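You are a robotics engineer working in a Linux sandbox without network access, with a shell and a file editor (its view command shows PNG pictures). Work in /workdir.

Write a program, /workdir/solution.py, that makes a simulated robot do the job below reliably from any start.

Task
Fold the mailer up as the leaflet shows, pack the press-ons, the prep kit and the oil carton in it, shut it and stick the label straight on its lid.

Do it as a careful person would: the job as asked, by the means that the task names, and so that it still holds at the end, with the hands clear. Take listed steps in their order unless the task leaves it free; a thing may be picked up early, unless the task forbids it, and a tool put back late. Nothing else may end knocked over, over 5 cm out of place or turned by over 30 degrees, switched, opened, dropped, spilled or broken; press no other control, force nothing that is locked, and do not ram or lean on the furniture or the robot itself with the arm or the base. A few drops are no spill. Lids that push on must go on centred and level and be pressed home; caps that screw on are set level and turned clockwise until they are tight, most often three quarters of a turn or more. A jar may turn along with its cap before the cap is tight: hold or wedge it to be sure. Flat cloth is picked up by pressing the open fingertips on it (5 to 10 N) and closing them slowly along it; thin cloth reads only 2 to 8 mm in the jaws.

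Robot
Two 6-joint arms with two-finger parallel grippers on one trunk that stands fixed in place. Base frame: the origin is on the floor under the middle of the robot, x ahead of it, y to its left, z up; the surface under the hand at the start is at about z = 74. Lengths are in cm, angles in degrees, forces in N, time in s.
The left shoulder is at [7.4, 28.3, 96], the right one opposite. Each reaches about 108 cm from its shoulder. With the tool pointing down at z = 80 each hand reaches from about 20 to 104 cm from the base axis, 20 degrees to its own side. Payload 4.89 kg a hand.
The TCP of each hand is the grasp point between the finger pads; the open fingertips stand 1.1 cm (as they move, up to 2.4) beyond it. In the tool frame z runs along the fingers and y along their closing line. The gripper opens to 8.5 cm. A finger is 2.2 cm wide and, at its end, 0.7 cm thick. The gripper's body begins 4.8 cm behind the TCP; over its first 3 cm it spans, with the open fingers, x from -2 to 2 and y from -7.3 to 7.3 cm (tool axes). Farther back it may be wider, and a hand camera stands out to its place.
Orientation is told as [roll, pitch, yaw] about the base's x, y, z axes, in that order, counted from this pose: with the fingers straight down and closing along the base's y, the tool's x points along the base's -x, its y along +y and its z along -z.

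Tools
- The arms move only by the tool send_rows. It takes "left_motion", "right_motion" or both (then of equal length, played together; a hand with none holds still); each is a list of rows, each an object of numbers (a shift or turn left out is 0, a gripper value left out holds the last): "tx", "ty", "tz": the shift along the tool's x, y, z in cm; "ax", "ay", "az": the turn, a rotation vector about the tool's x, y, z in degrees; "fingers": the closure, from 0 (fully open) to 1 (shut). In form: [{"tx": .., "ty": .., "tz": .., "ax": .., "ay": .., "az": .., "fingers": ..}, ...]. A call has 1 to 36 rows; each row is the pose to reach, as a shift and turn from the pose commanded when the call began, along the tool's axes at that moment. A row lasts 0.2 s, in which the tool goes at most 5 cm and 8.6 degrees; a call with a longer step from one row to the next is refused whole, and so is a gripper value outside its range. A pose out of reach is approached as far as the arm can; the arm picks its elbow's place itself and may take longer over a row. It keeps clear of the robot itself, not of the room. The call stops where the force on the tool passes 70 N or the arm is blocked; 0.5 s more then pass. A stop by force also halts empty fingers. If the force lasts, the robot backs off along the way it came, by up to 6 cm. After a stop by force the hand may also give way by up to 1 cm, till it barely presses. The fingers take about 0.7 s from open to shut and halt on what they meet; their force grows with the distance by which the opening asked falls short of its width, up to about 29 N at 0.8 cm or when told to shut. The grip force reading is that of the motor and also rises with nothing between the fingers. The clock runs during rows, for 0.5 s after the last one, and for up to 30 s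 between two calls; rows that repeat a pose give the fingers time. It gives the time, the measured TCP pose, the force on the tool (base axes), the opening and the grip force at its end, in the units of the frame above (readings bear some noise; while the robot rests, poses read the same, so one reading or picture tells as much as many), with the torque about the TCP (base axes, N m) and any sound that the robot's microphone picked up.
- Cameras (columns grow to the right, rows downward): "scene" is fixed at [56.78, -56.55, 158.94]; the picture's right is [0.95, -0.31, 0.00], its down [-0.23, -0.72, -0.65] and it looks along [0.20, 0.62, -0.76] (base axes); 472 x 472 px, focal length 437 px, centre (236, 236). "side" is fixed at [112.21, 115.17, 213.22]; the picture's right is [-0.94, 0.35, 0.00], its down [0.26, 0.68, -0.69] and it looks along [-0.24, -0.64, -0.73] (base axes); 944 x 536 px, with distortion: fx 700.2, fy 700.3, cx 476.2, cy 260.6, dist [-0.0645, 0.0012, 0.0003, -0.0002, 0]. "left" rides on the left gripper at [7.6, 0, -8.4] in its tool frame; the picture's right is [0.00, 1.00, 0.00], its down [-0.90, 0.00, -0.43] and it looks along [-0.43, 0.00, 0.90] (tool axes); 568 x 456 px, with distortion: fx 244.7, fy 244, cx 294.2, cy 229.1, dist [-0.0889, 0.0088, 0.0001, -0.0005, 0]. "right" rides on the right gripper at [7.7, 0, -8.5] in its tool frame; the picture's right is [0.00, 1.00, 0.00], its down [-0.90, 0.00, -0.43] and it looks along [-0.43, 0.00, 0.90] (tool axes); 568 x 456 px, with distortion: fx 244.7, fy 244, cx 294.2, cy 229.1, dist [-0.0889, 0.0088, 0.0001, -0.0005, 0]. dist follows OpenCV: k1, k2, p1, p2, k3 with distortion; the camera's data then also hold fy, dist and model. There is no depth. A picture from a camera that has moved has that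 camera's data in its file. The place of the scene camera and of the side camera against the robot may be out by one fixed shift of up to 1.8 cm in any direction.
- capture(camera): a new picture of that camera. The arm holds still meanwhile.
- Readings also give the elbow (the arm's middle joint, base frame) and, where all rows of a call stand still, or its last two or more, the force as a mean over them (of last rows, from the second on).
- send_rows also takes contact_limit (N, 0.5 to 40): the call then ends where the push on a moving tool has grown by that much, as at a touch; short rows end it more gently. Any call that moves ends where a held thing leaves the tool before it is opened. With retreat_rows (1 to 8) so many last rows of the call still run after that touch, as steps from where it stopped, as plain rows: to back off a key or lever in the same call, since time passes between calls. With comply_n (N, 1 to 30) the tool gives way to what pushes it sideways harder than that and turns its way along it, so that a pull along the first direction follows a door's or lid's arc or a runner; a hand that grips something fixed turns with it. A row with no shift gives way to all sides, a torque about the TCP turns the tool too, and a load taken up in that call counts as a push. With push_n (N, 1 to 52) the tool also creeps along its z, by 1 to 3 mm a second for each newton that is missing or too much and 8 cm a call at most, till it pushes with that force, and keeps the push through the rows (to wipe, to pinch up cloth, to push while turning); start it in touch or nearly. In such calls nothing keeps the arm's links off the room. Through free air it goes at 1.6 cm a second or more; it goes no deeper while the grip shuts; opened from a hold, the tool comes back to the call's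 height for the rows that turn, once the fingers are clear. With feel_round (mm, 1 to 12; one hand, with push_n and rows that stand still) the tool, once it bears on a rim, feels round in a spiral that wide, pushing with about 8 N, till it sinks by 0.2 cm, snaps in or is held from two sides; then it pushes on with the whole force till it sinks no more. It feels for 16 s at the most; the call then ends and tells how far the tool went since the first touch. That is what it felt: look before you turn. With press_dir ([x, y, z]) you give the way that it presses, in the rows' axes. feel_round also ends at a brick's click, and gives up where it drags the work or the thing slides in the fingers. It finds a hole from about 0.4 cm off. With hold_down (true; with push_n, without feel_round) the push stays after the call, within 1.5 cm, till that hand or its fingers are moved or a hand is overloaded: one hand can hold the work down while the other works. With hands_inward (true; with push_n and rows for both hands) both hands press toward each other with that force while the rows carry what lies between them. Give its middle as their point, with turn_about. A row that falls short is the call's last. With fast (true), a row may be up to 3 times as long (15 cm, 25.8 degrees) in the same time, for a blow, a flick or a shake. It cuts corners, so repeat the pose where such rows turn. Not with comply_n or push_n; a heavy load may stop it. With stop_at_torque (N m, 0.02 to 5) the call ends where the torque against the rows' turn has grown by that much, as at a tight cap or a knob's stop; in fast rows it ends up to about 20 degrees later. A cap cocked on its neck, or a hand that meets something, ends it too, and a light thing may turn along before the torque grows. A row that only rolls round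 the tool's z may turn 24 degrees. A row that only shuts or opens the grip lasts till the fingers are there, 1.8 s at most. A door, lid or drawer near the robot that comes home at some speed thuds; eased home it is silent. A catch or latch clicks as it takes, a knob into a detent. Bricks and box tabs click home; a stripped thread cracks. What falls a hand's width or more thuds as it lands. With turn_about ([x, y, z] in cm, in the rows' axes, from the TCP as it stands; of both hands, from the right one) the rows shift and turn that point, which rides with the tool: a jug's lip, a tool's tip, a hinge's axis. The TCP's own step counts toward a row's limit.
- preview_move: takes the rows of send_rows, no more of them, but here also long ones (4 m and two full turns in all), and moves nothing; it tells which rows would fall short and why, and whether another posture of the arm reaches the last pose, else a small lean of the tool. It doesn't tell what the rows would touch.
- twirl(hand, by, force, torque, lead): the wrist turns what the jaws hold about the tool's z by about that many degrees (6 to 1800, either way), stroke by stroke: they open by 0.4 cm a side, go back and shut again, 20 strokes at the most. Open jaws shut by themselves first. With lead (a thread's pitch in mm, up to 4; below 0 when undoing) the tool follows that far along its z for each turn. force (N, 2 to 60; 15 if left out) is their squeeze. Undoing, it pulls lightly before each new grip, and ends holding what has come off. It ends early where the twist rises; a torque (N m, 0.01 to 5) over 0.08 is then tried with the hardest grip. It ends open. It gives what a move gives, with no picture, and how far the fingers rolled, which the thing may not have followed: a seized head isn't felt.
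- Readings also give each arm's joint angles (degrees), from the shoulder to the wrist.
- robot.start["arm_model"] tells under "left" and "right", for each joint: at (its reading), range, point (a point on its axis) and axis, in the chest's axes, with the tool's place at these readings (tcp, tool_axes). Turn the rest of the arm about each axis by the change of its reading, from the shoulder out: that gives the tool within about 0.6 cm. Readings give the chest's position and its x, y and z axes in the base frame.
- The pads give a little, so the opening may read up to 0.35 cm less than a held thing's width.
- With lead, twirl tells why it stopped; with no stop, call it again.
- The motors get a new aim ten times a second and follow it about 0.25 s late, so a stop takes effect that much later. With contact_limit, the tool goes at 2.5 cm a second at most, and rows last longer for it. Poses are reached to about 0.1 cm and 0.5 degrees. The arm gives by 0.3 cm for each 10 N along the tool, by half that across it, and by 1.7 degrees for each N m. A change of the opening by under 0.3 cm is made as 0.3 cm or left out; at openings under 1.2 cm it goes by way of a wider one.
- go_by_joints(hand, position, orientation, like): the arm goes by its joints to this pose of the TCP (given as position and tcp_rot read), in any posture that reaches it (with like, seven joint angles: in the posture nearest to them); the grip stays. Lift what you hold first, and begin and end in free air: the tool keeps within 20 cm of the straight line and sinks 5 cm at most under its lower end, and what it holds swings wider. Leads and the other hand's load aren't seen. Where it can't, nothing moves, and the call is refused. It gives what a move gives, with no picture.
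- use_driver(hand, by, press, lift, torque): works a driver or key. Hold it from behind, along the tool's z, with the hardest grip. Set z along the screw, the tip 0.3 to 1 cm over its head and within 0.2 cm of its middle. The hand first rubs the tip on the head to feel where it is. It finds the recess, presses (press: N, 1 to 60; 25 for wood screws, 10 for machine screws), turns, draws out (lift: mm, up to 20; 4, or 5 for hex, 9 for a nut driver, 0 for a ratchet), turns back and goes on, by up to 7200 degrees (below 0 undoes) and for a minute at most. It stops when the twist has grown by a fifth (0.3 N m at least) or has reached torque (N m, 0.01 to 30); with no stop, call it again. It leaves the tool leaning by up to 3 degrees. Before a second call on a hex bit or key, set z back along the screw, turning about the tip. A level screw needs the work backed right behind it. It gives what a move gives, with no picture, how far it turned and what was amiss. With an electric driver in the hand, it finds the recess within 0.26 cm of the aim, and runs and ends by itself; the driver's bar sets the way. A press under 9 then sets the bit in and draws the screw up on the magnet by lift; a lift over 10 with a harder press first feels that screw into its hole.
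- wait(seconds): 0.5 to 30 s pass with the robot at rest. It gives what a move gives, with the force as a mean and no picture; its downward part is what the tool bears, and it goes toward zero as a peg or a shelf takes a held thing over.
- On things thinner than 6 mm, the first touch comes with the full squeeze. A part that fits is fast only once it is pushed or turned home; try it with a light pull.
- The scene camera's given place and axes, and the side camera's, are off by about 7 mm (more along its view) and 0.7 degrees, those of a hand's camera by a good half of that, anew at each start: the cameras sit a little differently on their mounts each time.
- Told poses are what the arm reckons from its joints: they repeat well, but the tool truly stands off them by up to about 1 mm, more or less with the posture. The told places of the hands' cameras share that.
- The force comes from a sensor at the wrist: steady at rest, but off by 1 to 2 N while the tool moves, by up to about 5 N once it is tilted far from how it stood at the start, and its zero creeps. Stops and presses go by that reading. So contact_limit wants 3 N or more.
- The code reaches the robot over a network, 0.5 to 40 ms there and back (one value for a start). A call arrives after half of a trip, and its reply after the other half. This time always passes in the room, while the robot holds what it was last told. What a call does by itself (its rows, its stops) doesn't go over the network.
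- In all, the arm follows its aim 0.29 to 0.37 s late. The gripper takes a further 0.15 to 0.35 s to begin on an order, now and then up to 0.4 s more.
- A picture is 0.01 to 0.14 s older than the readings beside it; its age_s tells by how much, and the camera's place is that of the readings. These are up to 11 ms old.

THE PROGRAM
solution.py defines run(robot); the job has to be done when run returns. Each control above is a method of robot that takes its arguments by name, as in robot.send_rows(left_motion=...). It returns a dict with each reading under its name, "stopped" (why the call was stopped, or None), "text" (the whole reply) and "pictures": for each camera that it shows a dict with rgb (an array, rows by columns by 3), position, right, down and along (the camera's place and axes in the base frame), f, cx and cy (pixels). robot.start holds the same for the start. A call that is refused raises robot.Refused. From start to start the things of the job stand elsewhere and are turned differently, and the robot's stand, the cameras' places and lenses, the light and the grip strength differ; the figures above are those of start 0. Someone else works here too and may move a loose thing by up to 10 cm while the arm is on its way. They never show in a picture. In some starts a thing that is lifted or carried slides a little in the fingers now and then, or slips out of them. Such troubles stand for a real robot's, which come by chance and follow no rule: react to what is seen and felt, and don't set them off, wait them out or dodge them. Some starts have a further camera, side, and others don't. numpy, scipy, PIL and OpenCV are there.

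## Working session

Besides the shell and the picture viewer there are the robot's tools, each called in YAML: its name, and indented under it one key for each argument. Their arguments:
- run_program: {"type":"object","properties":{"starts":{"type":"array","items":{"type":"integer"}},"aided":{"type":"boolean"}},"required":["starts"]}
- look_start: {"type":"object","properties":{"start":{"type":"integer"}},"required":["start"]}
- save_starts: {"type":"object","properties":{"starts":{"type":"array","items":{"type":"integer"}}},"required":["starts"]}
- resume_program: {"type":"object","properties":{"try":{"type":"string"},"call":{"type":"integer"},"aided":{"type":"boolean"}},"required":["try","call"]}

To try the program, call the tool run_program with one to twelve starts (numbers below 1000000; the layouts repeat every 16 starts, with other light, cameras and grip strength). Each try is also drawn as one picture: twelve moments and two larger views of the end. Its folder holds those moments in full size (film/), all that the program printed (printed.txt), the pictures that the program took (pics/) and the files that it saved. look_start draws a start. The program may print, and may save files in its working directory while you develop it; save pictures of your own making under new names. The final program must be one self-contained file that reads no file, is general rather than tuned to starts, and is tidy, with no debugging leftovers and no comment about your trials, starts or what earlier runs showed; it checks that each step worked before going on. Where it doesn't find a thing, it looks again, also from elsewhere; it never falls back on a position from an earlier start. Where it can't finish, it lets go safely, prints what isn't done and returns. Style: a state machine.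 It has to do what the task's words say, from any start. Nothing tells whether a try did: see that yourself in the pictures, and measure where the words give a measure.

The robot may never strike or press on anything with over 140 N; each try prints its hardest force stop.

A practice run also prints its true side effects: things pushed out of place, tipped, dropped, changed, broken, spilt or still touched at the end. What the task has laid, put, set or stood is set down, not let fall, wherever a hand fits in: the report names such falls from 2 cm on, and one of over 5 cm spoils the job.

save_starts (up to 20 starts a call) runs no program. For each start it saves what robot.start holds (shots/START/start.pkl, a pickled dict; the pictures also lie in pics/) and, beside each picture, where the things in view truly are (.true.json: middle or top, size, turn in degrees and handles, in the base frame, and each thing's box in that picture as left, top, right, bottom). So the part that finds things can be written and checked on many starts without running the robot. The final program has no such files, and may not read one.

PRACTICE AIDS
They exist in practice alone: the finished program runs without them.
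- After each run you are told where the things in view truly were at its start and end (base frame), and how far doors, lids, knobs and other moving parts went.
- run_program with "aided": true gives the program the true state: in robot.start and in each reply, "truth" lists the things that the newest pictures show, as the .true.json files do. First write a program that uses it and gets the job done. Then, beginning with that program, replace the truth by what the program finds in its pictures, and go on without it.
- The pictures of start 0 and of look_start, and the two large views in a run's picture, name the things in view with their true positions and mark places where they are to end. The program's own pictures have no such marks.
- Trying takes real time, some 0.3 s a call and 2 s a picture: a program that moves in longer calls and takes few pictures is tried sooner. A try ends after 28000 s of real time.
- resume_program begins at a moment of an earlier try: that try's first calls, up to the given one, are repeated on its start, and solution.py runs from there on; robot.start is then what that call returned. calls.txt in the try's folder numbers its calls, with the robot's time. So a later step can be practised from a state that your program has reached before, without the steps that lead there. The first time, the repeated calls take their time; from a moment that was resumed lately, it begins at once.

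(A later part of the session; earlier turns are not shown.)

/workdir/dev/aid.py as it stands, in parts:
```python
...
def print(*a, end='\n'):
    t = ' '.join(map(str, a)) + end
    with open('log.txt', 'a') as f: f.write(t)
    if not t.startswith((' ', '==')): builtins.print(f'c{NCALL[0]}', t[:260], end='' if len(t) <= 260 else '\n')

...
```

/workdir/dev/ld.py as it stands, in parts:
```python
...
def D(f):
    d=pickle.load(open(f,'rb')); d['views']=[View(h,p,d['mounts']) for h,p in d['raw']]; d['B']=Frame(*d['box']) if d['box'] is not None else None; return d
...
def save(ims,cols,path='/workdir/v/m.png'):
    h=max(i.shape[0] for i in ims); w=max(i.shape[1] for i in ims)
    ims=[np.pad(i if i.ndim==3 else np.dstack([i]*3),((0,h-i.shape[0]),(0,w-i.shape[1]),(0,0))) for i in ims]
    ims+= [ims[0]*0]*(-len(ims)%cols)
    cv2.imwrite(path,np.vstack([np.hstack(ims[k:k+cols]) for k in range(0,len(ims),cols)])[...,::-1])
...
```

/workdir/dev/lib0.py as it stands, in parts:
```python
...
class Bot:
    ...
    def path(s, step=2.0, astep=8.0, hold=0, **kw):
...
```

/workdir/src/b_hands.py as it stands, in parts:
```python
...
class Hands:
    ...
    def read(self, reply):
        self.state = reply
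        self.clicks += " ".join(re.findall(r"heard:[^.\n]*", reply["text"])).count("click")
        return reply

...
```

```bash
cd /workdir; ls runs/059_start48 runs/059_start48/film; sed -n 330,362p runs/059_start48/calls.txt | cut -c1-250; cat src/b_hands.py
```

```text
runs/059_start48:
calls.txt
cp215.pkl
cp232.pkl
cp270.pkl
cp305.pkl
cp375.pkl
fallen284.pkl
fallen319.pkl
fallen389.pkl
film
film.png
good217.pkl
good250.pkl
good290.pkl
good338.pkl
good360.pkl
held257.pkl
held345.pkl
log.txt
look236.pkl
look248.pkl
look267.pkl
look274.pkl
look288.pkl
look309.pkl
look323.pkl
look333.pkl
look358.pkl
look379.pkl
look393.pkl
look403.pkl
lost354.pkl
nogood408.pkl
nogood434.pkl
nogood460.pkl
nogood486.pkl
nogood512.pkl
pics
printed.txt
solution.py

runs/059_start48/film:
00_527s.png
01_548s.png
02_600s.png
03_632s.png
04_645s.png
05_716s.png
06_755s.png
07_802s.png
08_845s.png
09_894s.png
10_983s.png
11_983s.png
330 688.1 s send_rows
331 691.8 s send_rows
332 691.8 s capture
333 691.8 s capture
334 696.3 s send_rows
335 700.4 s send_rows
336 701.9 s send_rows
337 705.6 s send_rows
338 705.6 s capture
339 707.8 s send_rows
340 709.5 s send_rows
341 711.4 s send_rows
342 712.5 s send_rows
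343 714.0 s send_rows
344 716.5 s send_rows
345 716.5 s capture
346 717.8 s send_rows
347 721.1 s send_rows
348 724.6 s send_rows
349 726.3 s send_rows
350 727.8 s send_rows
351 731.0 s send_rows
352 732.3 s send_rows
353 732.3 s capture
354 732.4 s capture
355 734.9 s send_rows
356 737.2 s send_rows
357 737.2 s capture
358 737.3 s capture
359 741.5 s send_rows
360 741.5 s capture
361 743.7 s send_rows
362 745.4 s send_rows


# ---------------------------------------------------------------- moving the hands

class Failure(Exception):
    """A step could not be done."""


class Hands:
    """Both arms: keeps the poses last asked for, the latest readings and what has to be kept clear of."""

    def __init__(self, robot):
        self.robot, self.state = robot, robot.start
        self.aim = {hand: self.pose(hand) for hand in SIDE}
        self.load = {hand: None for hand in SIDE}
        self.obstacles = {}
        self.clicks = 0

    def read(self, reply):
        self.state = reply
        self.clicks += " ".join(re.findall(r"heard:[^.\n]*", reply["text"])).count("click")
        return reply

    def width(self, hand):
        return float(np.clip(self.state[hand + "_width"], 0, OPEN))

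    def pose(self, hand):
        R = Rotation.from_euler("xyz", self.state[hand + "_tcp_rot"], degrees=True).as_matrix() @ DOWN
        width = self.width(hand)
        return Pose(np.array(self.state[hand + "_position"]) + R[:, 2] * tip_length(width), R, width)

    def settle(self, hand):
        """Takes the measured pose as the one asked for."""
        now, width = self.pose(hand), self.aim[hand].width
        self.aim[hand] = Pose(now.tcp + now.R[:, 2] * tip_length(width), now.R, width)

    def move(self, hand, way, **options):
        return self.move_both({hand: way}, **options)

    def move_both(self, ways, step=3.0, turn=7.8, stay=0, **options):
        """Goes through the poses, at most `step` cm and `turn` degrees a row. Tells whether a touch ended it."""
        ways = {hand: [way] if isinstance(way, Pose) else list(way) for hand, way in ways.items()}
        rows, last = [], {hand: self.aim[hand] for hand in ways}
        for i in range(max(map(len, ways.values()))):
            goal = {hand: way[min(i, len(way) - 1)] for hand, way in ways.items()}
            n = max(1, *(int(np.ceil(max(np.linalg.norm(goal[h].tcp - last[h].tcp) / step,
                                         np.linalg.norm(rotvec(last[h].R.T @ goal[h].R)) / turn) - 1e-6))
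                         for h in ways))
            rows += [{hand: blend(last[hand], goal[hand], j / n) for hand in ways} for j in range(1, n + 1)]
            last = goal
        rows += rows[-1:] * stay
        while rows:
            part = rows[:36]
            motions = {hand + "_motion": [self._row(hand, row[hand]) for row in part] for hand in ways}
            try:
                reply = self.read(self.robot.send_rows(**motions, **options))
            except self.robot.Refused as refusal:
                raise Failure(str(refusal)) from refusal
            stopped = reply["stopped"] or " ".join(re.findall(r"\w+ hand out of reach.*", reply["text"]))
            number = re.search(r"in row (\d+)", stopped)
            count = min(int(number.group(1)), len(part)) if number else len(part)
            self.aim.update(part[count - 1])
            if stopped or "push_n" in options:
                for hand in ways:
                    self.settle(hand)
            if "as was asked" in stopped:
                return True
            if stopped and ("left the tool" not in stopped or any(self.load[hand] is not None for hand in ways)):
                raise Failure(stopped)
            rows = rows[count:]
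            if stopped and rows:
                return self.move_both({hand: [row[hand] for row in rows] for hand in ways}, step, turn, **options)
        return False

    def _row(self, hand, pose):
        start = self.aim[hand]
        closure = np.clip(1 - pose.width / OPEN, 0, 1)
        values = [*start.R.T @ (pose.tcp - start.tcp), *rotvec(start.R.T @ pose.R), closure]
        return dict(zip(("tx", "ty", "tz", "ax", "ay", "az", "fingers"), map(float, values)))

    def glide(self, hand, *poses, step=4.5):
        """A move through free air."""
        way, last = [], self.aim[hand]
        for pose in poses:
            way += sweep(hand, last, pose)
            last = pose
        self.move(hand, way, step=step)
        self.settle(hand)

    def clearance(self, hand, pose, obstacles):
        body = spheres(hand, pose)
        if self.load[hand] is not None:
            load = self.load[hand]
            body = np.vstack([body, np.c_[pose.tip + load[:, :3] @ pose.R.T, load[:, 3]]])
        return gap(body, obstacles)

    def surroundings(self, hand, without=()):
        things = [balls for name, balls in self.obstacles.items() if name not in without]
        return np.vstack([spheres(OTHER[hand], self.aim[OTHER[hand]]), *things])

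    def route(self, hand, goal, height):
        """The lowest and shortest way to the goal, by way of `height` over the table, that keeps clear of all."""
        now, around = self.aim[hand], self.surroundings(hand)
        wanted = min(2.0, self.clearance(hand, now, around) - 0.3, self.clearance(hand, goal, around) - 0.3)
        least, best = min(4.0, reach_margin(hand, now) - 1, reach_margin(hand, goal) - 1), None
        for top in TABLE + vec(*sorted({height, 14, 20, 29, 36}, key=lambda h: (h < height, abs(h - height)))):
            a, b = (drawn_in(hand, p.moved(Z * max(0, top - p.tip[2]))) for p in (now, goal))
            turning = [a] + sweep(hand, a, b)
            half = turning[len(turning) // 2]
            near = min(a.tip[0], b.tip[0]) - 10
            corners = [[], [(b.tip[0], a.tip[1])], [(a.tip[0], b.tip[1])], [(near, a.tip[1]), (near, b.tip[1])]]
            for via, R in [(via, R) for via in corners for R in ((half.R, b.R, a.R) if via else (a.R,))]:
                stops = [now, a] + [Pose([x, y, half.tip[2]], R, b.width) for x, y in via] + [b, goal]
                way = [p for first, second in zip(stops, stops[1:]) for p in sweep(hand, first, second)]
                score = min(min(self.clearance(hand, p, around) - wanted, reach_margin(hand, p) - least) for p in way)
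                if score >= 0:
                    return stops[1:]
                if best is None or score > best[0]:
                    best = score, stops[1:]
        print(f'   ROUTE {hand} poor {best[0]:.1f} to {np.round(goal.tip)}')  #D
        return best[1]

    def travel(self, hand, goal, height=12.0):
        goal = goal if self.load[hand] is None else goal.opened(self.aim[hand].width)
        self.glide(hand, *self.route(hand, goal, height))

    def withdraw(self, hand, distance):
        """Backs the hand off along its fingers."""
        self.glide(hand, drawn_in(hand, self.aim[hand].back(distance)), step=2.5)

    def lift(self, hand, distance, step=1.5):
        self.glide(hand, drawn_in(hand, self.aim[hand].moved(distance * Z)), step=step)

    def grip(self, hand, width):
        """Opens or shuts the fingers, keeping their tips at the same depth. Gives the opening reached."""
        goal = self.aim[hand].opened(width)
        n = 1 + int(abs(width - self.aim[hand].width) / 1.5)
        self.move(hand, [blend(self.aim[hand], goal, j / n) for j in range(1, n + 1)], stay=3)
        return self.width(hand)

    def touch(self, hand, goal, force=4.0, step=0.25):
        """Goes towards the goal till the hand meets something. Tells whether it did."""
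        return self.move(hand, goal, step=step, contact_limit=force)

    def push(self, hand, direction, force, way=None, **options):
        aim = self.aim[hand]
        self.move(hand, way or aim, push_n=force, press_dir=[float(v) for v in aim.R.T @ direction], **options)

    def hold_down(self, hand, force):
        self.push(hand, -Z, force, stay=4, hold_down=True)
```

View /workdir/runs/059_start48/film.png

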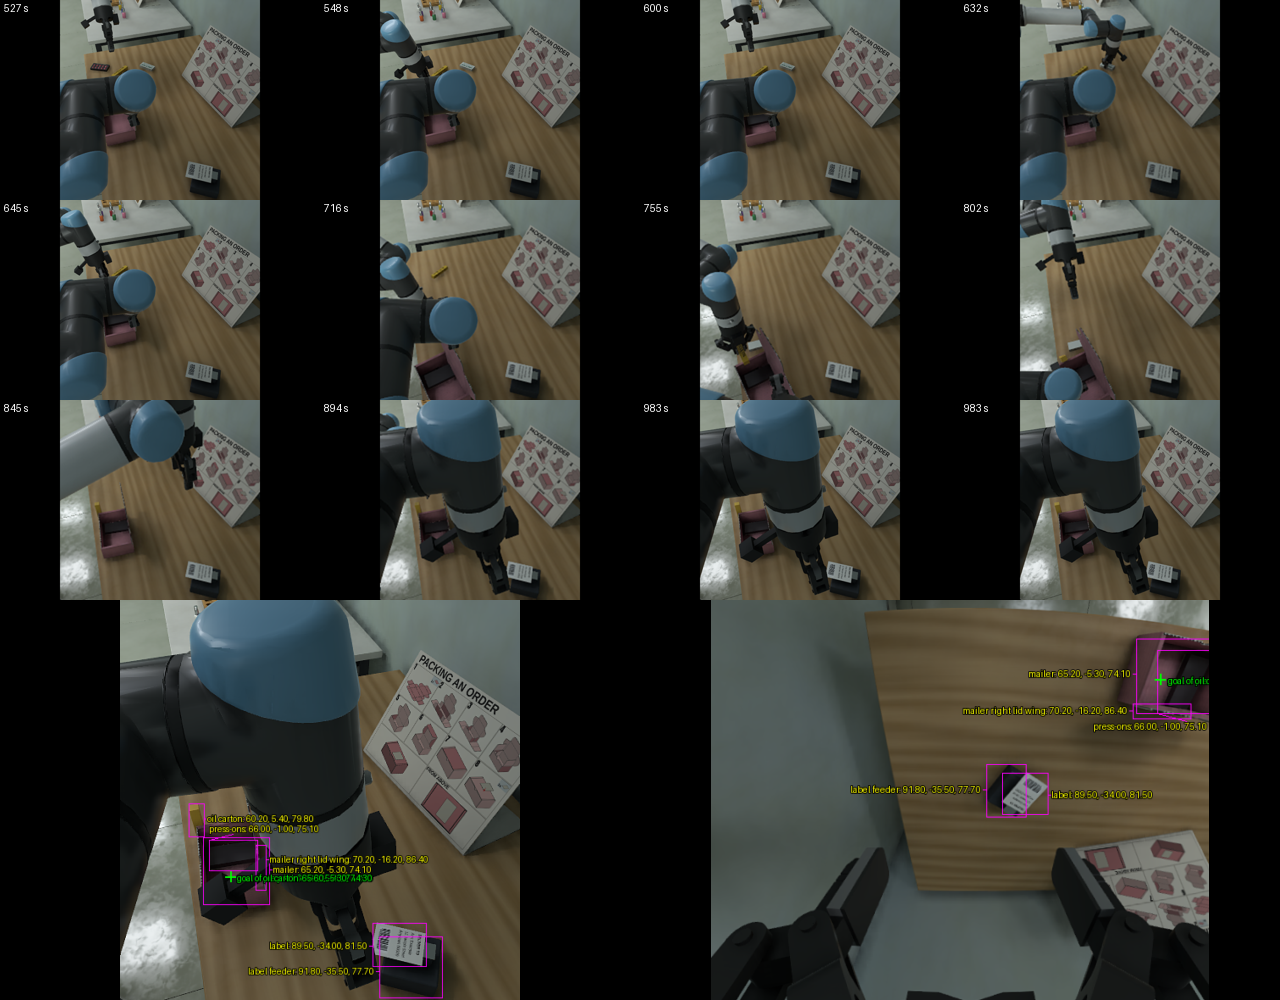

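```bash
cd /workdir; cat dev/ld.py; cat dev/aid.py; ls runs/059_start48/pics | tr '\n' ' '
```

```text
import sys,pickle,time,glob; sys.path.insert(0,'/workdir/dev'); from dry import *
g=load([f'/workdir/src/{n}.py' for n in 'a_geom a_model a_sight b_hands c_fold d_pack e_shut f_job'.split()]); g['LAST']={}; globals().update(g)
np.set_printoptions(precision=2,suppress=True,linewidth=160)
def D(f):
    d=pickle.load(open(f,'rb')); d['views']=[View(h,p,d['mounts']) for h,p in d['raw']]; d['B']=Frame(*d['box']) if d['box'] is not None else None; return d
def draw(view,rgb,faces,col=(0,255,0)):
    im=rgb.copy()
    for f in faces: cv2.polylines(im,[np.round(view.project(f)*16).astype(np.int32)],True,col,1,cv2.LINE_AA,4)
    return im
def undist(p):
    f,(rows,columns)=p['f'],p['rgb'].shape[:2]
    lens=vec([f,0,p['cx']],[0,p.get('fy',f),p['cy']],[0,0,1]); ideal=vec([f,0,columns*.6],[0,f,rows*.6],[0,0,1])
    u,v=cv2.initUndistortRectifyMap(lens,np.array(p.get('dist',np.zeros(5))),None,ideal,(int(1.2*columns),int(.96*rows)),cv2.CV_32FC1)
    return cv2.remap(p['rgb'],u,v,cv2.INTER_CUBIC)
def save(ims,cols,path='/workdir/v/m.png'):
    h=max(i.shape[0] for i in ims); w=max(i.shape[1] for i in ims)
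    ims=[np.pad(i if i.ndim==3 else np.dstack([i]*3),((0,h-i.shape[0]),(0,w-i.shape[1]),(0,0))) for i in ims]
    ims+= [ims[0]*0]*(-len(ims)%cols)
    cv2.imwrite(path,np.vstack([np.hstack(ims[k:k+cols]) for k in range(0,len(ims),cols)])[...,::-1])
import json
def pic(f):
    p=json.load(open(f[:-4]+'.json')); p['rgb']=cv2.imread(f)[...,::-1].copy(); return ('left' if 'left' in f.split('/')[-1] else 'right'),p
def pics(run,a,b): return [pic(f) for f in sorted(glob.glob(f'/workdir/runs/{run}/pics/*.png')) if a<=int(f.split('/')[-1][:3])<=b and ('left' in f.split('/')[-1] or 'right' in f.split('/')[-1])]


import pickle, base64, zlib
TRUTH, LAST, NCALL, RAW, DUMPS = {}, {}, [0], [], [0]
STRICT, UNTIL, SAVED = True, None, None
def _note(o):
    t = o.get('truth')
    if t:
        t = t['things'] if isinstance(t, dict) else t
        for x in TRUTH.values(): x['fresh'] = False
        for x in t: TRUTH[x['name']] = dict(x, fresh=True)
class Counted:
    def __init__(s, robot): s.r = robot; s.start = robot.start; s.Refused = robot.Refused; _note(robot.start)
    def __getattr__(s, name):
        def call(**k):
            o = getattr(s.r, name)(**k); NCALL[0] += 1; _note(o)
            st = o.get('stopped')
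            if st and not ('changed by' in st and 'contact_limit' in k) and 'left the tool' not in st: print('   STOP', NCALL[0], st[8:200])
            m = re.search(r"heard:[^.\n]*", o.get('text', ''))
            if m: print('   SOUND', NCALL[0], m.group(0))
            if name == 'capture': RAW.append((k['camera'], o['pictures'][k['camera']])); del RAW[:-14]
            return o
        return call
def short(n):
    n = n.split()[1:]
    return n[0] if len(n) == 1 else ''.join(w[0] for w in n)
KEY = {'front': 'fw', 'back': 'bw', 'lid': 'lid', 'tuck': 'tf', **{f'{s} {p}': s[0] + k for s in SIDE for p, k in (('front ear', 'fe'), ('back ear', 'be'), ('wing', 'lw'), ('outer', 'ow'), ('top', 'wt'), ('inner', 'iw'))}}
def ang(n): return next((x['now'] for x in TRUTH.values() if 'now' in x and short(x['name']) == n), np.nan)
def say(H, tag, M=None, hands='', only=None):
    out = f" [{tag}] c{NCALL[0]} "
    for h in [h for h in SIDE if h[0] in hands]:
        tip, F = H.pose(h).tip, np.array(H.state[h + '_ft_force'], float)
        if M: tip, F = M.local(tip), F @ M.R
        out += f"{h[0].upper()}{np.round(tip, 1).tolist()} F{np.round(F).astype(int).tolist()} w{H.width(h):.2f} ".replace(', ', ',')
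    m = TRUTH.get('mailer')
    if m and M and m['fresh']: out += f"off{np.round(M.local(m['centre'])[:2], 1).tolist()}{wrap(m['yaw'] - M.yaw):.0f} ".replace(', ', ',')
    a = [f"{short(x['name'])}={x['now']:.0f}" for x in TRUTH.values() if 'now' in x and x['fresh'] and (short(x['name']) in only.split() if only else abs(x['now']) > 3 and abs(x['now'] - 90) > 3)]
    print(out + ' '.join(sorted(a)))
def snap(H, *cams):
    for c in cams: H.robot.capture(camera=c)
def err(F, name, per=360):
    t = TRUTH.get(name)
    if not t or F is None: return '?'
    return f"({F.origin[0] - t['centre'][0]:.2f},{F.origin[1] - t['centre'][1]:.2f},{wrap(F.yaw - t['yaw'], per):.1f}{'' if t['fresh'] else ' old'})"
def dump(job, kind, n, **more):
    DUMPS[0] += 1
    pickle.dump(dict(raw=RAW[-n:], mounts=job.mounts, box=job.box and job.box.values, folds=dict(job.folds), truth=TRUTH, **more), open(f'{kind}{NCALL[0]:03d}.pkl', 'wb'))
def seen(job, views, creases):
    print(f" look c{NCALL[0]} {np.round(job.box.values, 1)} err{err(job.box, 'mailer')} q{LAST['quality']:.2f}", *[f"{c}={job.folds[c]:.0f}/{ang(KEY[c]):.0f}" for c in creases])
    dump(job, 'look', len(views), creases=creases)
def seen_all(job, views):
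    print(' table', np.round(job.table), 'bench', job.bench.values, 'box', np.round(job.box.values), err(job.box, 'mailer'), *[err(p, n, 180) for n, p in job.goods.items()], err(job.label, 'label'), 'leaflet', np.round(job.leaflet.values))
    dump(job, 'all', len(views))
def seen_good(job, name):
    t = TRUTH.get(name)
    if name in job.packed and t: print(f"  {name} lies", np.round(job.box.local(t['centre']), 1), round(wrap(t['yaw'] - job.box.yaw)), t['tilt'], t['foot_top_z'])
    else: print(f"  {name} c{NCALL[0]}", np.round(job.goods[name].values), err(job.goods[name], name, 180)); dump(job, 'good', 1, name=name)
def seen_held(job, name):
    job.view('right'); t = TRUTH.get(name)
    if t: print(f"  {name} held", np.round(job.box.local(t['centre']), 1), round(wrap(t['yaw'] - job.box.yaw)), t['tilt'])
    p = job.hands.pose('left'); dump(job, 'held', 1, name=name, hand=(p.tip, p.R, p.width))
def seen_label(job, views=None, held=None):
    t = TRUTH.get('label')
    print('  label', err(job.label, 'label'), t and (np.round(job.box.local(t['centre']), 2), round(wrap(t['yaw'] - job.box.yaw)), t['tilt'], t['foot_top_z']), views and (np.round(LAST['values'], 2), LAST['quality']))
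    p = job.hands.pose('right'); dump(job, 'label', 1, hand=(p.tip, p.R, p.width))
def freeze(o):
    if isinstance(o, Frame): return ('Frame', o.values)
    if isinstance(o, Pose): return ('Pose', o.tip, o.R, o.width)
    return {k: freeze(v) for k, v in o.items()} if isinstance(o, dict) else o
def thaw(o):
    if isinstance(o, tuple) and o and isinstance(o[0], str): return Frame(*o[1]) if o[0] == 'Frame' else Pose(*o[1:]) if o[0] == 'Pose' else o
    return {k: thaw(v) for k, v in o.items()} if isinstance(o, dict) else o
def checkpoint(job, state, unsure):
    H = job.hands
    print(f"== {state} c{NCALL[0]} t={H.state['clock']:.0f}")
    pickle.dump((state, unsure, NCALL[0], freeze({k: v for k, v in job.__dict__.items() if k != 'hands'}), freeze({k: v for k, v in H.__dict__.items() if k not in ('robot', 'state')})), open(f'cp{NCALL[0]:03d}.pkl', 'wb'))
    return state != UNTIL
def restore(job, state, unsure):
    job.hands.robot = Counted(job.hands.robot)
    if SAVED:
        state, unsure, NCALL[0], a, b = pickle.loads(zlib.decompress(base64.b64decode(SAVED)))
        job.__dict__.update(thaw(a)); job.hands.__dict__.update(thaw(b))
    return job, state, unsure
import builtins
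LOG = []
def print(*a, end='\n'):
    t = ' '.join(map(str, a)) + end
    with open('log.txt', 'a') as f: f.write(t)
    if not t.startswith((' ', '==')): builtins.print(f'c{NCALL[0]}', t[:260], end='' if len(t) <= 260 else '\n')

import sys
_move_both = Hands.move_both
def _watched(H, ways, *a, **k):
    f, names = sys._getframe(1), []
    while f and len(names) < 2:
        if f.f_code.co_name not in ('move', 'glide', 'grip', 'touch', 'push', 'hold_down', 'withdraw', 'lift', 'pin', 'come_down', 'move_both', '_watched'): names.append(f.f_code.co_name)
        f = f.f_back
    for h, w in ways.items():
        w = [w] if isinstance(w, Pose) else list(w)
        S = [spheres(h, p) for p in w]
        g = {n: min(gap(s, b) for s in S) for n, b in H.obstacles.items() if n != 'mailer'}
        if 'peel_label' in names: g.pop('feeder')
        if h == 'left' and ({'pick', 'set_down', 'fetch'} & set(names)): g = {n: v for n, v in g.items() if n not in GOODS}
        g['table'] = min(min((s[12:, 2] - 6 - TABLE).min() if len(s) > 12 else 9, (s[4:12, 2] - s[4:12, 3] - TABLE).min() + 1) for s in S if True) if 'raise_front_wall' not in names else 9
        g['reach'] = min(reach_margin(h, p) for p in w) / 3
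        g['other'] = min(gap(s, spheres(OTHER[h], H.aim[OTHER[h]])) for s in S) + 1 if len(ways) == 1 else 9
        low = {n: round(float(v), 1) for n, v in g.items() if v < (0.5 if n == 'table' else 1.0)}
        if low: print(f'   CLOSE c{NCALL[0]} {h} {"<".join(names)} {low}')
    return _move_both(H, ways, *a, **k)
Hands.move_both = _watched
259_right.json 259_right.png 261_left.json 261_left.png 271_right.json 271_right.png 272_scene.json 272_scene.png 273_left.json 273_left.png 274_right.json 274_right.png 279_left.json 279_left.png 280_right.json 280_right.png 283_left.json 283_left.png 284_right.json 284_right.png 287_left.json 287_left.png 288_right.json 288_right.png 291_left.json 291_left.png 292_right.json 292_right.png 294_left.json 294_left.png 302_right.json 302_right.png 311_left.json 311_left.png 312_right.json 312_right.png 313_scene.json 313_scene.png 314_left.json 314_left.png 315_right.json 315_right.png 318_left.json 318_left.png 319_right.json 319_right.png 322_left.json 322_left.png 323_right.json 323_right.png 326_left.json 326_left.png 327_right.json 327_right.png 329_left.json 329_left.png 332_left.json 332_left.png 333_right.json 333_right.png 335_left.json 335_left.png 346_right.json 346_right.png 347_scene.json 347_scene.png 348_left.json 348_left.png 349_right.json 349_right.png 354_left.json 354_left.png 355_right.json 355_right.png 358_left.json 358_left.png 359_right.json 359_right.png 362_left.json 362_left.png 363_right.json 363_right.png 365_left.json 365_left.png 368_left.json 368_left.png 369_right.json 369_right.png 379_left.json 379_left.png 380_right.json 380_right.png 385_left.json 385_left.png 393_right.json 393_right.png 401_left.json 401_left.png 402_right.json 402_right.png 405_left.json 405_left.png 406_right.json 406_right.png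 408_left.json 408_left.png 419_right.json 419_right.png 420_scene.json 420_scene.png 421_left.json 421_left.png 422_right.json 422_right.png 427_left.json 427_left.png 428_right.json 428_right.png 431_left.json 431_left.png 432_right.json 432_right.png 435_left.json 435_left.png 436_right.json 436_right.png 438_left.json 438_left.png 441_left.json 441_left.png 442_right.json 442_right.png 452_left.json 452_left.png 453_right.json 453_right.png 458_left.json 458_left.png 461_left.json 461_left.png 462_right.json 462_right.png 465_left.json 465_left.png 466_right.json 466_right.png 470_left.json 470_left.png 471_right.json 471_right.png 474_left.json 474_left.png 475_right.json 475_right.png 478_left.json 478_left.png 479_right.json 479_right.png 482_left.json 482_left.png 483_right.json 483_right.png 485_left.json 485_left.png 488_left.json 488_left.png 489_right.json 489_right.png 492_left.json 492_left.png 493_right.json 493_right.png 496_left.json 496_left.png 497_right.json 497_right.png 500_left.json 500_left.png 501_right.json 501_right.png 504_left.json 504_left.png 505_right.json 505_right.png 508_left.json 508_left.png 509_right.json 509_right.png 512_left.json 512_left.png 515_left.json 515_left.png 516_right.json 516_right.png 519_left.json 519_left.png 520_right.json 520_right.png 523_left.json 523_left.png 524_right.json 524_right.png 527_left.json 527_left.png 528_right.json 528_right.png 531_left.json 531_left.png 532_right.json 532_right.png 535_left.json 535_left.png 536_right.json 536_right.png 538_left.json 538_left.png 541_left.json 541_left.png 542_right.json 542_right.png 545_left.json 545_left.png 546_right.json 546_right.png 549_left.json 549_left.png 550_right.json 550_right.png 554_left.json 554_left.png 555_right.json 555_right.png 558_left.json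 558_left.png 559_right.json 559_right.png 562_left.json 562_left.png 563_right.json 563_right.png 565_left.json 565_left.png 568_left.json 568_left.png 569_right.json 569_right.png 572_left.json 572_left.png 573_right.json 573_right.png 576_left.json 576_left.png 577_right.json 577_right.png 580_left.json 580_left.png 581_right.json 581_right.png 584_left.json 584_left.png 585_right.json 585_right.png 588_left.json 588_left.png 589_right.json 589_right.png 590_scene.json 590_scene.png 591_left.json 591_left.png 592_right.json 592_right.png 
```

```bash
cd /workdir; python - <<'E'
import sys; sys.path.insert(0,'dev')
exec(open('dev/ld.py').read())
ims=[]
for f in ['look333','good338','held345']:
    d=D(f'runs/059_start48/{f}.pkl')
    print(f, d['box'], [(n,t['centre'],t['yaw'],t['fresh']) for n,t in d['truth'].items() if n in('mailer','prep kit','press-ons')])
    for h,p in d['raw']: ims.append(p['rgb'])
save(ims,2)
E
cat src/a_geom.py
```

```text
look333 [ 64.91  -6.51 -89.75] [('mailer', [65.0, -6.5, 74.1], -90.0, True), ('press-ons', [65.7, -3.3, 75.1], -180.0, True), ('prep kit', [67.5, 12.5, 74.8], -4.0, True)]
good338 [ 64.91  -6.51 -89.75] [('mailer', [65.0, -6.5, 74.1], -90.0, True), ('press-ons', [65.7, -3.3, 75.1], -180.0, True), ('prep kit', [67.5, 12.5, 74.8], -4.0, True)]
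held345 [ 64.91  -6.51 -89.75] [('mailer', [63.6, -28.3, 74.1], -76.0, True), ('press-ons', [63.2, -24.0, 75.1], -169.0, True), ('prep kit', [65.3, -10.0, 84.0], 0.0, True)]
"""Fold a mailer box, pack it, shut it and label it, with two arms and their cameras."""
import collections
import itertools
import re

import numpy as np
import cv2
from scipy.spatial.distance import cdist
from scipy.spatial.transform import Rotation

# ---------------------------------------------------------------- geometry

TABLE = 74.0
OPEN = 8.53
SIDE = {"left": 1, "right": -1}
OTHER = {"left": "right", "right": "left"}
X, Y, Z = np.eye(3)
DOWN = np.diag([-1.0, 1.0, -1.0])


def vec(*values):
    return np.array(values, float)


def unit(v):
    return np.asarray(v, float) / np.linalg.norm(v)


def sin(a):
    return np.sin(np.radians(a))


def cos(a):
    return np.cos(np.radians(a))


def wrap(a, period=360.0):
    return (a + period / 2) % period - period / 2


def rot(rotvec):
    """Rotation matrix of a rotation vector in degrees."""
    return cv2.Rodrigues(np.radians(np.asarray(rotvec, float)))[0]


def rotvec(R):
    return np.degrees(Rotation.from_matrix(R).as_rotvec())


def heading(v):
    return float(np.degrees(np.arctan2(v[1], v[0])))


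def leaning(lean, towards):
    """The way the fingers point when the wrist leans by `lean` towards the heading `towards`."""
    return -vec(sin(lean) * cos(towards), sin(lean) * sin(towards), cos(lean))


def axes(along, camera):
    """Tool axes with the fingers `along` and the hand camera on the side `camera`."""
    z = unit(along)
    x = unit(camera - z * (z @ camera))
    return np.c_[x, np.cross(z, x), z]


def tip_length(width):
    """How far the fingertips stand beyond the TCP at this opening."""
    return np.sqrt(5.75 ** 2 - (3.7 - (OPEN - width) / 2) ** 2) - 3.3


class Pose:
    """A hand's pose: the point between its fingertips, its axes and its opening."""

    def __init__(self, tip, R, width=0.0):
        self.tip, self.R, self.width = np.array(tip, float), R, float(width)

    @property
    def tcp(self):
        return self.tip - self.R[:, 2] * tip_length(self.width)

    def moved(self, shift):
        return Pose(self.tip + shift, self.R, self.width)

    def back(self, distance):
        return self.moved(-distance * self.R[:, 2])

    def opened(self, width):
        return Pose(self.tip, self.R, width)

    def turned(self, turn, about):
        Q = rot(turn)
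        return Pose(about + Q @ (self.tip - about), Q @ self.R, self.width)

    def reach(self, direction):
        """How far the shut fingertips stand out from their middle in this direction."""
        return 1.1 * abs(self.R[:, 0] @ direction) + 0.75 * abs(self.R[:, 1] @ direction)


class Frame:
    """A place and a turn on the table; z counts from the table top."""

    def __init__(self, x, y, yaw):
        self.origin, self.yaw, self.R = vec(x, y, TABLE), float(wrap(yaw)), rot(yaw * Z)
        self.values = vec(x, y, self.yaw)

    def shifted(self, x, y, turn=0.0):
        return Frame(*self.point([x, y, 0])[:2], self.yaw + turn)

    def point(self, p):
        return self.origin + np.asarray(p, float) @ self.R.T

    def local(self, p):
        return (np.asarray(p, float) - self.origin) @ self.R

    def spheres(self, local):
        return np.c_[self.point(local[:, :3]), local[:, 3]]

    def pose(self, local):
        return Pose(self.point(local.tip), self.R @ local.R, local.width)


# ---------------------------------------------------------------- arm model

UPPER_ARM, FOREARM, WRIST_OFFSET, WRIST, TOOL = 42.5, 39.2, 13.4, 10.0, 24.2
SHOULDER = {hand: vec(6, 42 * s, 96) for hand, s in SIDE.items()}


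def solve_arm(hand, pose):
    """Joint angles and the shoulder, elbow and wrist points for a pose, or None out of reach."""
    s = SIDE[hand]
    base, z = SHOULDER[hand], pose.R[:, 2]
    wrist = pose.tcp - TOOL * z - base
    radius = np.hypot(wrist[0], wrist[1])
    if radius < WRIST_OFFSET + 5:
        return None
    pan = np.arctan2(wrist[1], wrist[0]) + s * np.arcsin(WRIST_OFFSET / radius)
    ahead = vec(np.cos(pan), np.sin(pan), 0)
    across = s * vec(ahead[1], -ahead[0], 0)
    link = s * np.cross(across, z)
    if np.linalg.norm(link) < 0.2:
        return None
    link = unit(link)
    end = wrist - WRIST * link
    x, y = end @ ahead, end[2]
    bend = (x * x + y * y - UPPER_ARM ** 2 - FOREARM ** 2) / (2 * UPPER_ARM * FOREARM)
    if abs(bend) > 1:
        return None
    q3 = np.arccos(bend)
    q2 = np.arctan2(x, y) - np.arctan2(FOREARM * np.sin(q3), UPPER_ARM + FOREARM * bend)
    q4 = q2 + q3 + np.arctan2(link[2], link @ ahead)
    q6 = -s * np.arctan2(link @ pose.R[:, 1], -link @ pose.R[:, 0])
    joints = np.degrees([-s * pan, q2, q3, q4, np.arccos(z @ across), q6])
    elbow = base + UPPER_ARM * (np.sin(q2) * ahead + np.cos(q2) * Z)
    return joints, (base, elbow, base + end - WRIST_OFFSET * across, base + end, base + wrist)


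def reach_margin(hand, pose):
    """Degrees left to the nearest joint limit, the table or the robot's beam; negative where the pose can't be taken."""
    arm = solve_arm(hand, pose)
    if arm is None:
        return -90.0
    q, wrist = arm[0], arm[1][2:]
    over_table = min(z - TABLE - 6.5 for _, _, z in wrist)
    off_beam = min(max(x - 25, z - 90) for x, _, z in wrist)
    return min(4 * over_table, 4 * off_beam, q[2] - 12, 157 - q[2], q[3] + 60, 265 - q[3], q[4] - 15, 165 - q[4],
               172 - abs(q[5]))


def drawn_in(hand, pose):
    """The pose, or one nearer the shoulder where the arm is too short for it."""
    inward = unit((SHOULDER[hand] - pose.tip) * vec(1, 1, 0))
    for near in (pose.moved(distance * inward) for distance in np.arange(0, 15, 0.25)):
        if (arm := solve_arm(hand, near)) and arm[0][2] > 13:
            return near
    return pose


def spheres(hand, pose):
    """Rows of x, y, z, radius that cover a hand and its arm."""
    finger = pose.width / 2
    tool = vec([0, finger + 0.3, 0.6, 1.2], [0, -finger - 0.3, 0.6, 1.2], [0, finger + 1.2, -2.4, 1.8],
               [0, -finger - 1.2, -2.4, 1.8], [0, 4.6, -6.5, 2.3], [0, -4.6, -6.5, 2.3], [0, 0, -7, 3.0],
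               [0, 0, -11, 4.2], [-4.2, 0, -9.7, 2.4], [8.4, 0, -9.4, 2.3], [5.3, 0, -11, 1.5], [0, 0, -17, 4.4])
    tool[:, :3] = pose.tcp + tool[:, :3] @ pose.R.T
    arm = solve_arm(hand, pose)
    if arm is None:
        return tool
    _, elbow, first, second, third = arm[1]
    links = [elbow + u * (first - elbow) for u in np.linspace(0, 1, 7)] + [second, third]
    return np.vstack([tool, np.c_[links, np.full(len(links), 6.0)]])


def gap(a, b):
    """The least distance between two sets of spheres."""
    if not len(a) or not len(b):
        return np.inf
    return float((cdist(a[:, :3], b[:, :3]) - a[:, None, 3] - b[None, :, 3]).min())


def blend(a, b, u):
    return Pose(a.tip + u * (b.tip - a.tip), a.R @ rot(u * rotvec(a.R.T @ b.R)), a.width + u * (b.width - a.width))


def sweep(hand, a, b):
    """Poses along the straight line from a to b, rolling the way round that the wrist's range allows."""
    za, zb = a.R[:, 2], b.R[:, 2]
    cross = np.cross(za, zb)
    swing = np.degrees(np.arctan2(np.linalg.norm(cross), za @ zb)) * cross / max(np.linalg.norm(cross), 1e-9)
    short = rotvec((rot(swing) @ a.R).T @ b.R)[2]
    ways = []
    for roll in (short, short - 360 * np.sign(short)):
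        n = 1 + int(max(np.linalg.norm(b.tip - a.tip) / 4.2, np.hypot(np.linalg.norm(swing), roll) / 7.8))
        way = [Pose(a.tip + u * (b.tip - a.tip), rot(u * swing) @ a.R @ rot(u * roll * Z),
                    a.width + u * (b.width - a.width)) for u in np.arange(1, n + 1) / n]
        rolls = [arm[0][5] for arm in (solve_arm(hand, p) for p in [a] + way) if arm]
        if len(rolls) < 2 or np.abs(np.diff(rolls)).max() < 180:
            return way
        ways.append(way)
    return ways[0]
```

View /workdir/v/m.png

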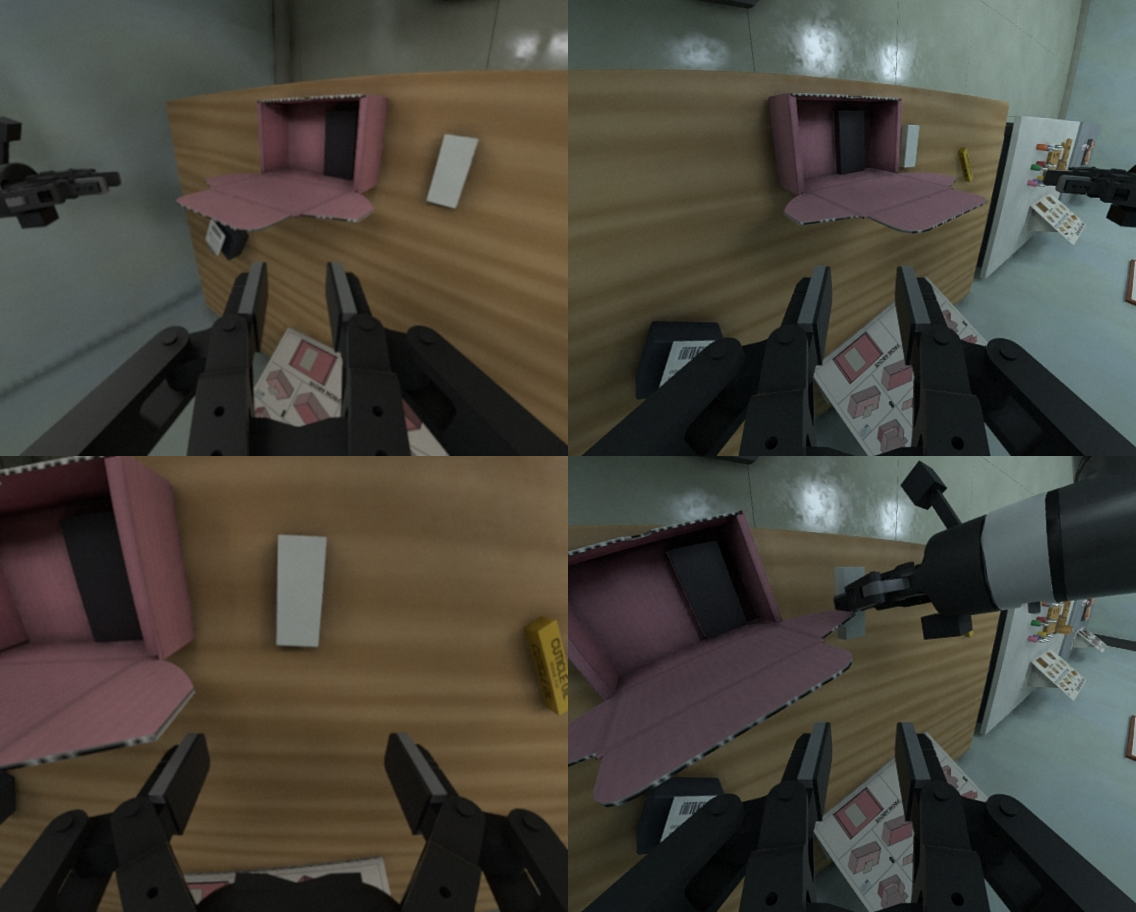

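```bash
cd /workdir; cp solution.py v/exp59.py; cat > solution.py <<'E'
def run(robot):
    o = robot.capture(camera="right")
    t = o["truth"]; t = t["things"] if isinstance(t, dict) else t
    print(o["left_position"], o["left_tcp_rot"], [(x["name"], x["centre"], x["yaw"]) for x in t if x["name"] in ("mailer", "prep kit")])
E
grep -l "LOST" runs/05[0-9]*/log.txt runs/04[7-9]*/log.txt; grep -h -B3 -A1 "LOST" runs/056*/log.txt runs/049*/log.txt runs/048*/log.txt runs/047*/log.txt | cut -c1-160 | head -40
```

```text
runs/059_start48/log.txt
```

resume_program:
  try: "059_start48"
  call: 343
  aided: true

```text
start 48: the program crashed; ended at 716 s after 1 calls; force stops 0; side effects: order prep is still touched; picture: runs/060_start48/film.png
truly, at the start (base frame, cm): mailer middle [74.9, 5.5, 74.1], turned -108.0 degrees; press-ons middle [65.2, 43.6, 74.8], turned 152.0 degrees; mailer inside top [75.2, 5.3, 74.3], turned -108.0 degrees; prep kit middle [92.0, 29.4, 74.8], turned 131.0 degrees; oil carton middle [70.0, 31.4, 74.9], turned 37.0 degrees; label middle [89.5, -34.0, 81.5], turned -123.0 degrees; mailer right front ear middle [62.7, -2.8, 74.1], turned to -0.0 degrees (shut 90.0, open 0.0); mailer right inner wall middle [68.8, -13.3, 74.1], turned to 0.0 degrees (shut 90.0, open 0.0); mailer right wall top middle [69.9, -10.0, 74.1], turned to 0.0 degrees (shut 90.0, open 0.0); mailer right outer wall middle [71.0, -6.5, 74.1], turned to -0.0 degrees (shut 90.0, open 0.0); mailer front wall middle [66.2, 8.2, 74.1], turned to 0.0 degrees (shut 90.0, open 0.0); mailer right back ear middle [79.9, -8.4, 74.1], turned to 0.0 degrees (shut 90.0, open 0.0); mailer back wall middle [83.6, 2.6, 74.1], turned to -0.0 degrees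 (shut 90.0, open 0.0); mailer left front ear middle [69.8, 19.3, 74.1], turned to -0.0 degrees (shut 90.0, open 0.0); mailer right lid wing middle [88.9, -10.2, 74.1], turned to 0.0 degrees (shut 90.0, open 0.0); mailer left inner wall middle [80.9, 24.2, 74.1], turned to 0.0 degrees (shut 90.0, open 0.0)
truly, at the end (base frame, cm): mailer middle [72.8, -15.0, 74.1], turned -67.0 degrees; press-ons middle [67.4, 20.1, 74.8], turned 162.0 degrees; mailer inside top [73.2, -14.8, 74.3], turned -67.0 degrees; prep kit middle [64.8, 15.5, 78.6], turned -1.0 degrees; oil carton middle [74.4, 38.4, 74.9], turned 36.0 degrees; label middle [89.5, -34.0, 81.5], turned -123.0 degrees; mailer tuck flap middle [74.0, -14.5, 94.2], turned to 0.2 degrees (shut 90.0, open 0.0); mailer right lid wing middle [80.7, -23.2, 86.1], turned to 0.8 degrees (shut 90.0, open 0.0); mailer left lid wing middle [72.3, -3.7, 86.1], turned to 1.4 degrees (shut 90.0, open 0.0); mailer lid middle [76.5, -13.4, 86.1], turned to 18.8 degrees (shut 90.0, open 0.0); mailer left outer wall middle [69.2, -6.4, 77.4], turned to 89.6 degrees (shut 90.0, open 0.0); mailer left wall top middle [69.3, -6.7, 80.6], turned to 93.8 degrees (shut 90.0, open 0.0); mailer left inner wall middle [69.5, -7.0, 77.4], turned to 85.6 degrees (shut 90.0, open 0.0); mailer right wall top middle [76.4, -23.3, 80.6], turned to 93.2 degrees (shut 90.0, open 0.0); mailer right front ear middle [73.4, -24.6, 77.3], turned to 89.5 degrees (shut 90.0, open 0.0); mailer right inner wall middle [76.2, -22.9, 77.4], turned to 86.1 degrees (shut 90.0, open 0.0)
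truly, parts that move: mailer right front ear turns from 90 (shut) to 0 (open) degrees: -0 at the start, -0 to 89.5 on the way, 89.5 at the end; mailer right inner wall turns from 90 (shut) to 0 (open) degrees: 0 at the start, 0 to 86.1 on the way, 86.1 at the end; mailer right wall top turns from 90 (shut) to 0 (open) degrees: 0 at the start, 0 to 93.3 on the way, 93.2 at the end; mailer right outer wall turns from 90 (shut) to 0 (open) degrees: -0 at the start, -0 to 89.6 on the way, 89.6 at the end; mailer front wall turns from 90 (shut) to 0 (open) degrees: 0 at the start, 0 to 89.8 on the way, 89.8 at the end; mailer right back ear turns from 90 (shut) to 0 (open) degrees: 0 at the start, 0 to 0 on the way, 0 at the end; mailer back wall turns from 90 (shut) to 0 (open) degrees: -0 at the start, -0 to 89.4 on the way, 89.4 at the end; mailer left front ear turns from 90 (shut) to 0 (open) degrees: -0 at the start, -0 to 89.5 on the way, 89.5 at the end
Traceback (most recent call last):
  File "solution.py", line 4, in run
    print(o["left_position"], o["left_tcp_rot"], [(x["name"], x["centre"], x["yaw"]) for x in t if x["name"] in ("mailer", "prep kit")])
          ~^^^^^^^^^^^^^^^^^
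KeyError: 'left_position'
```

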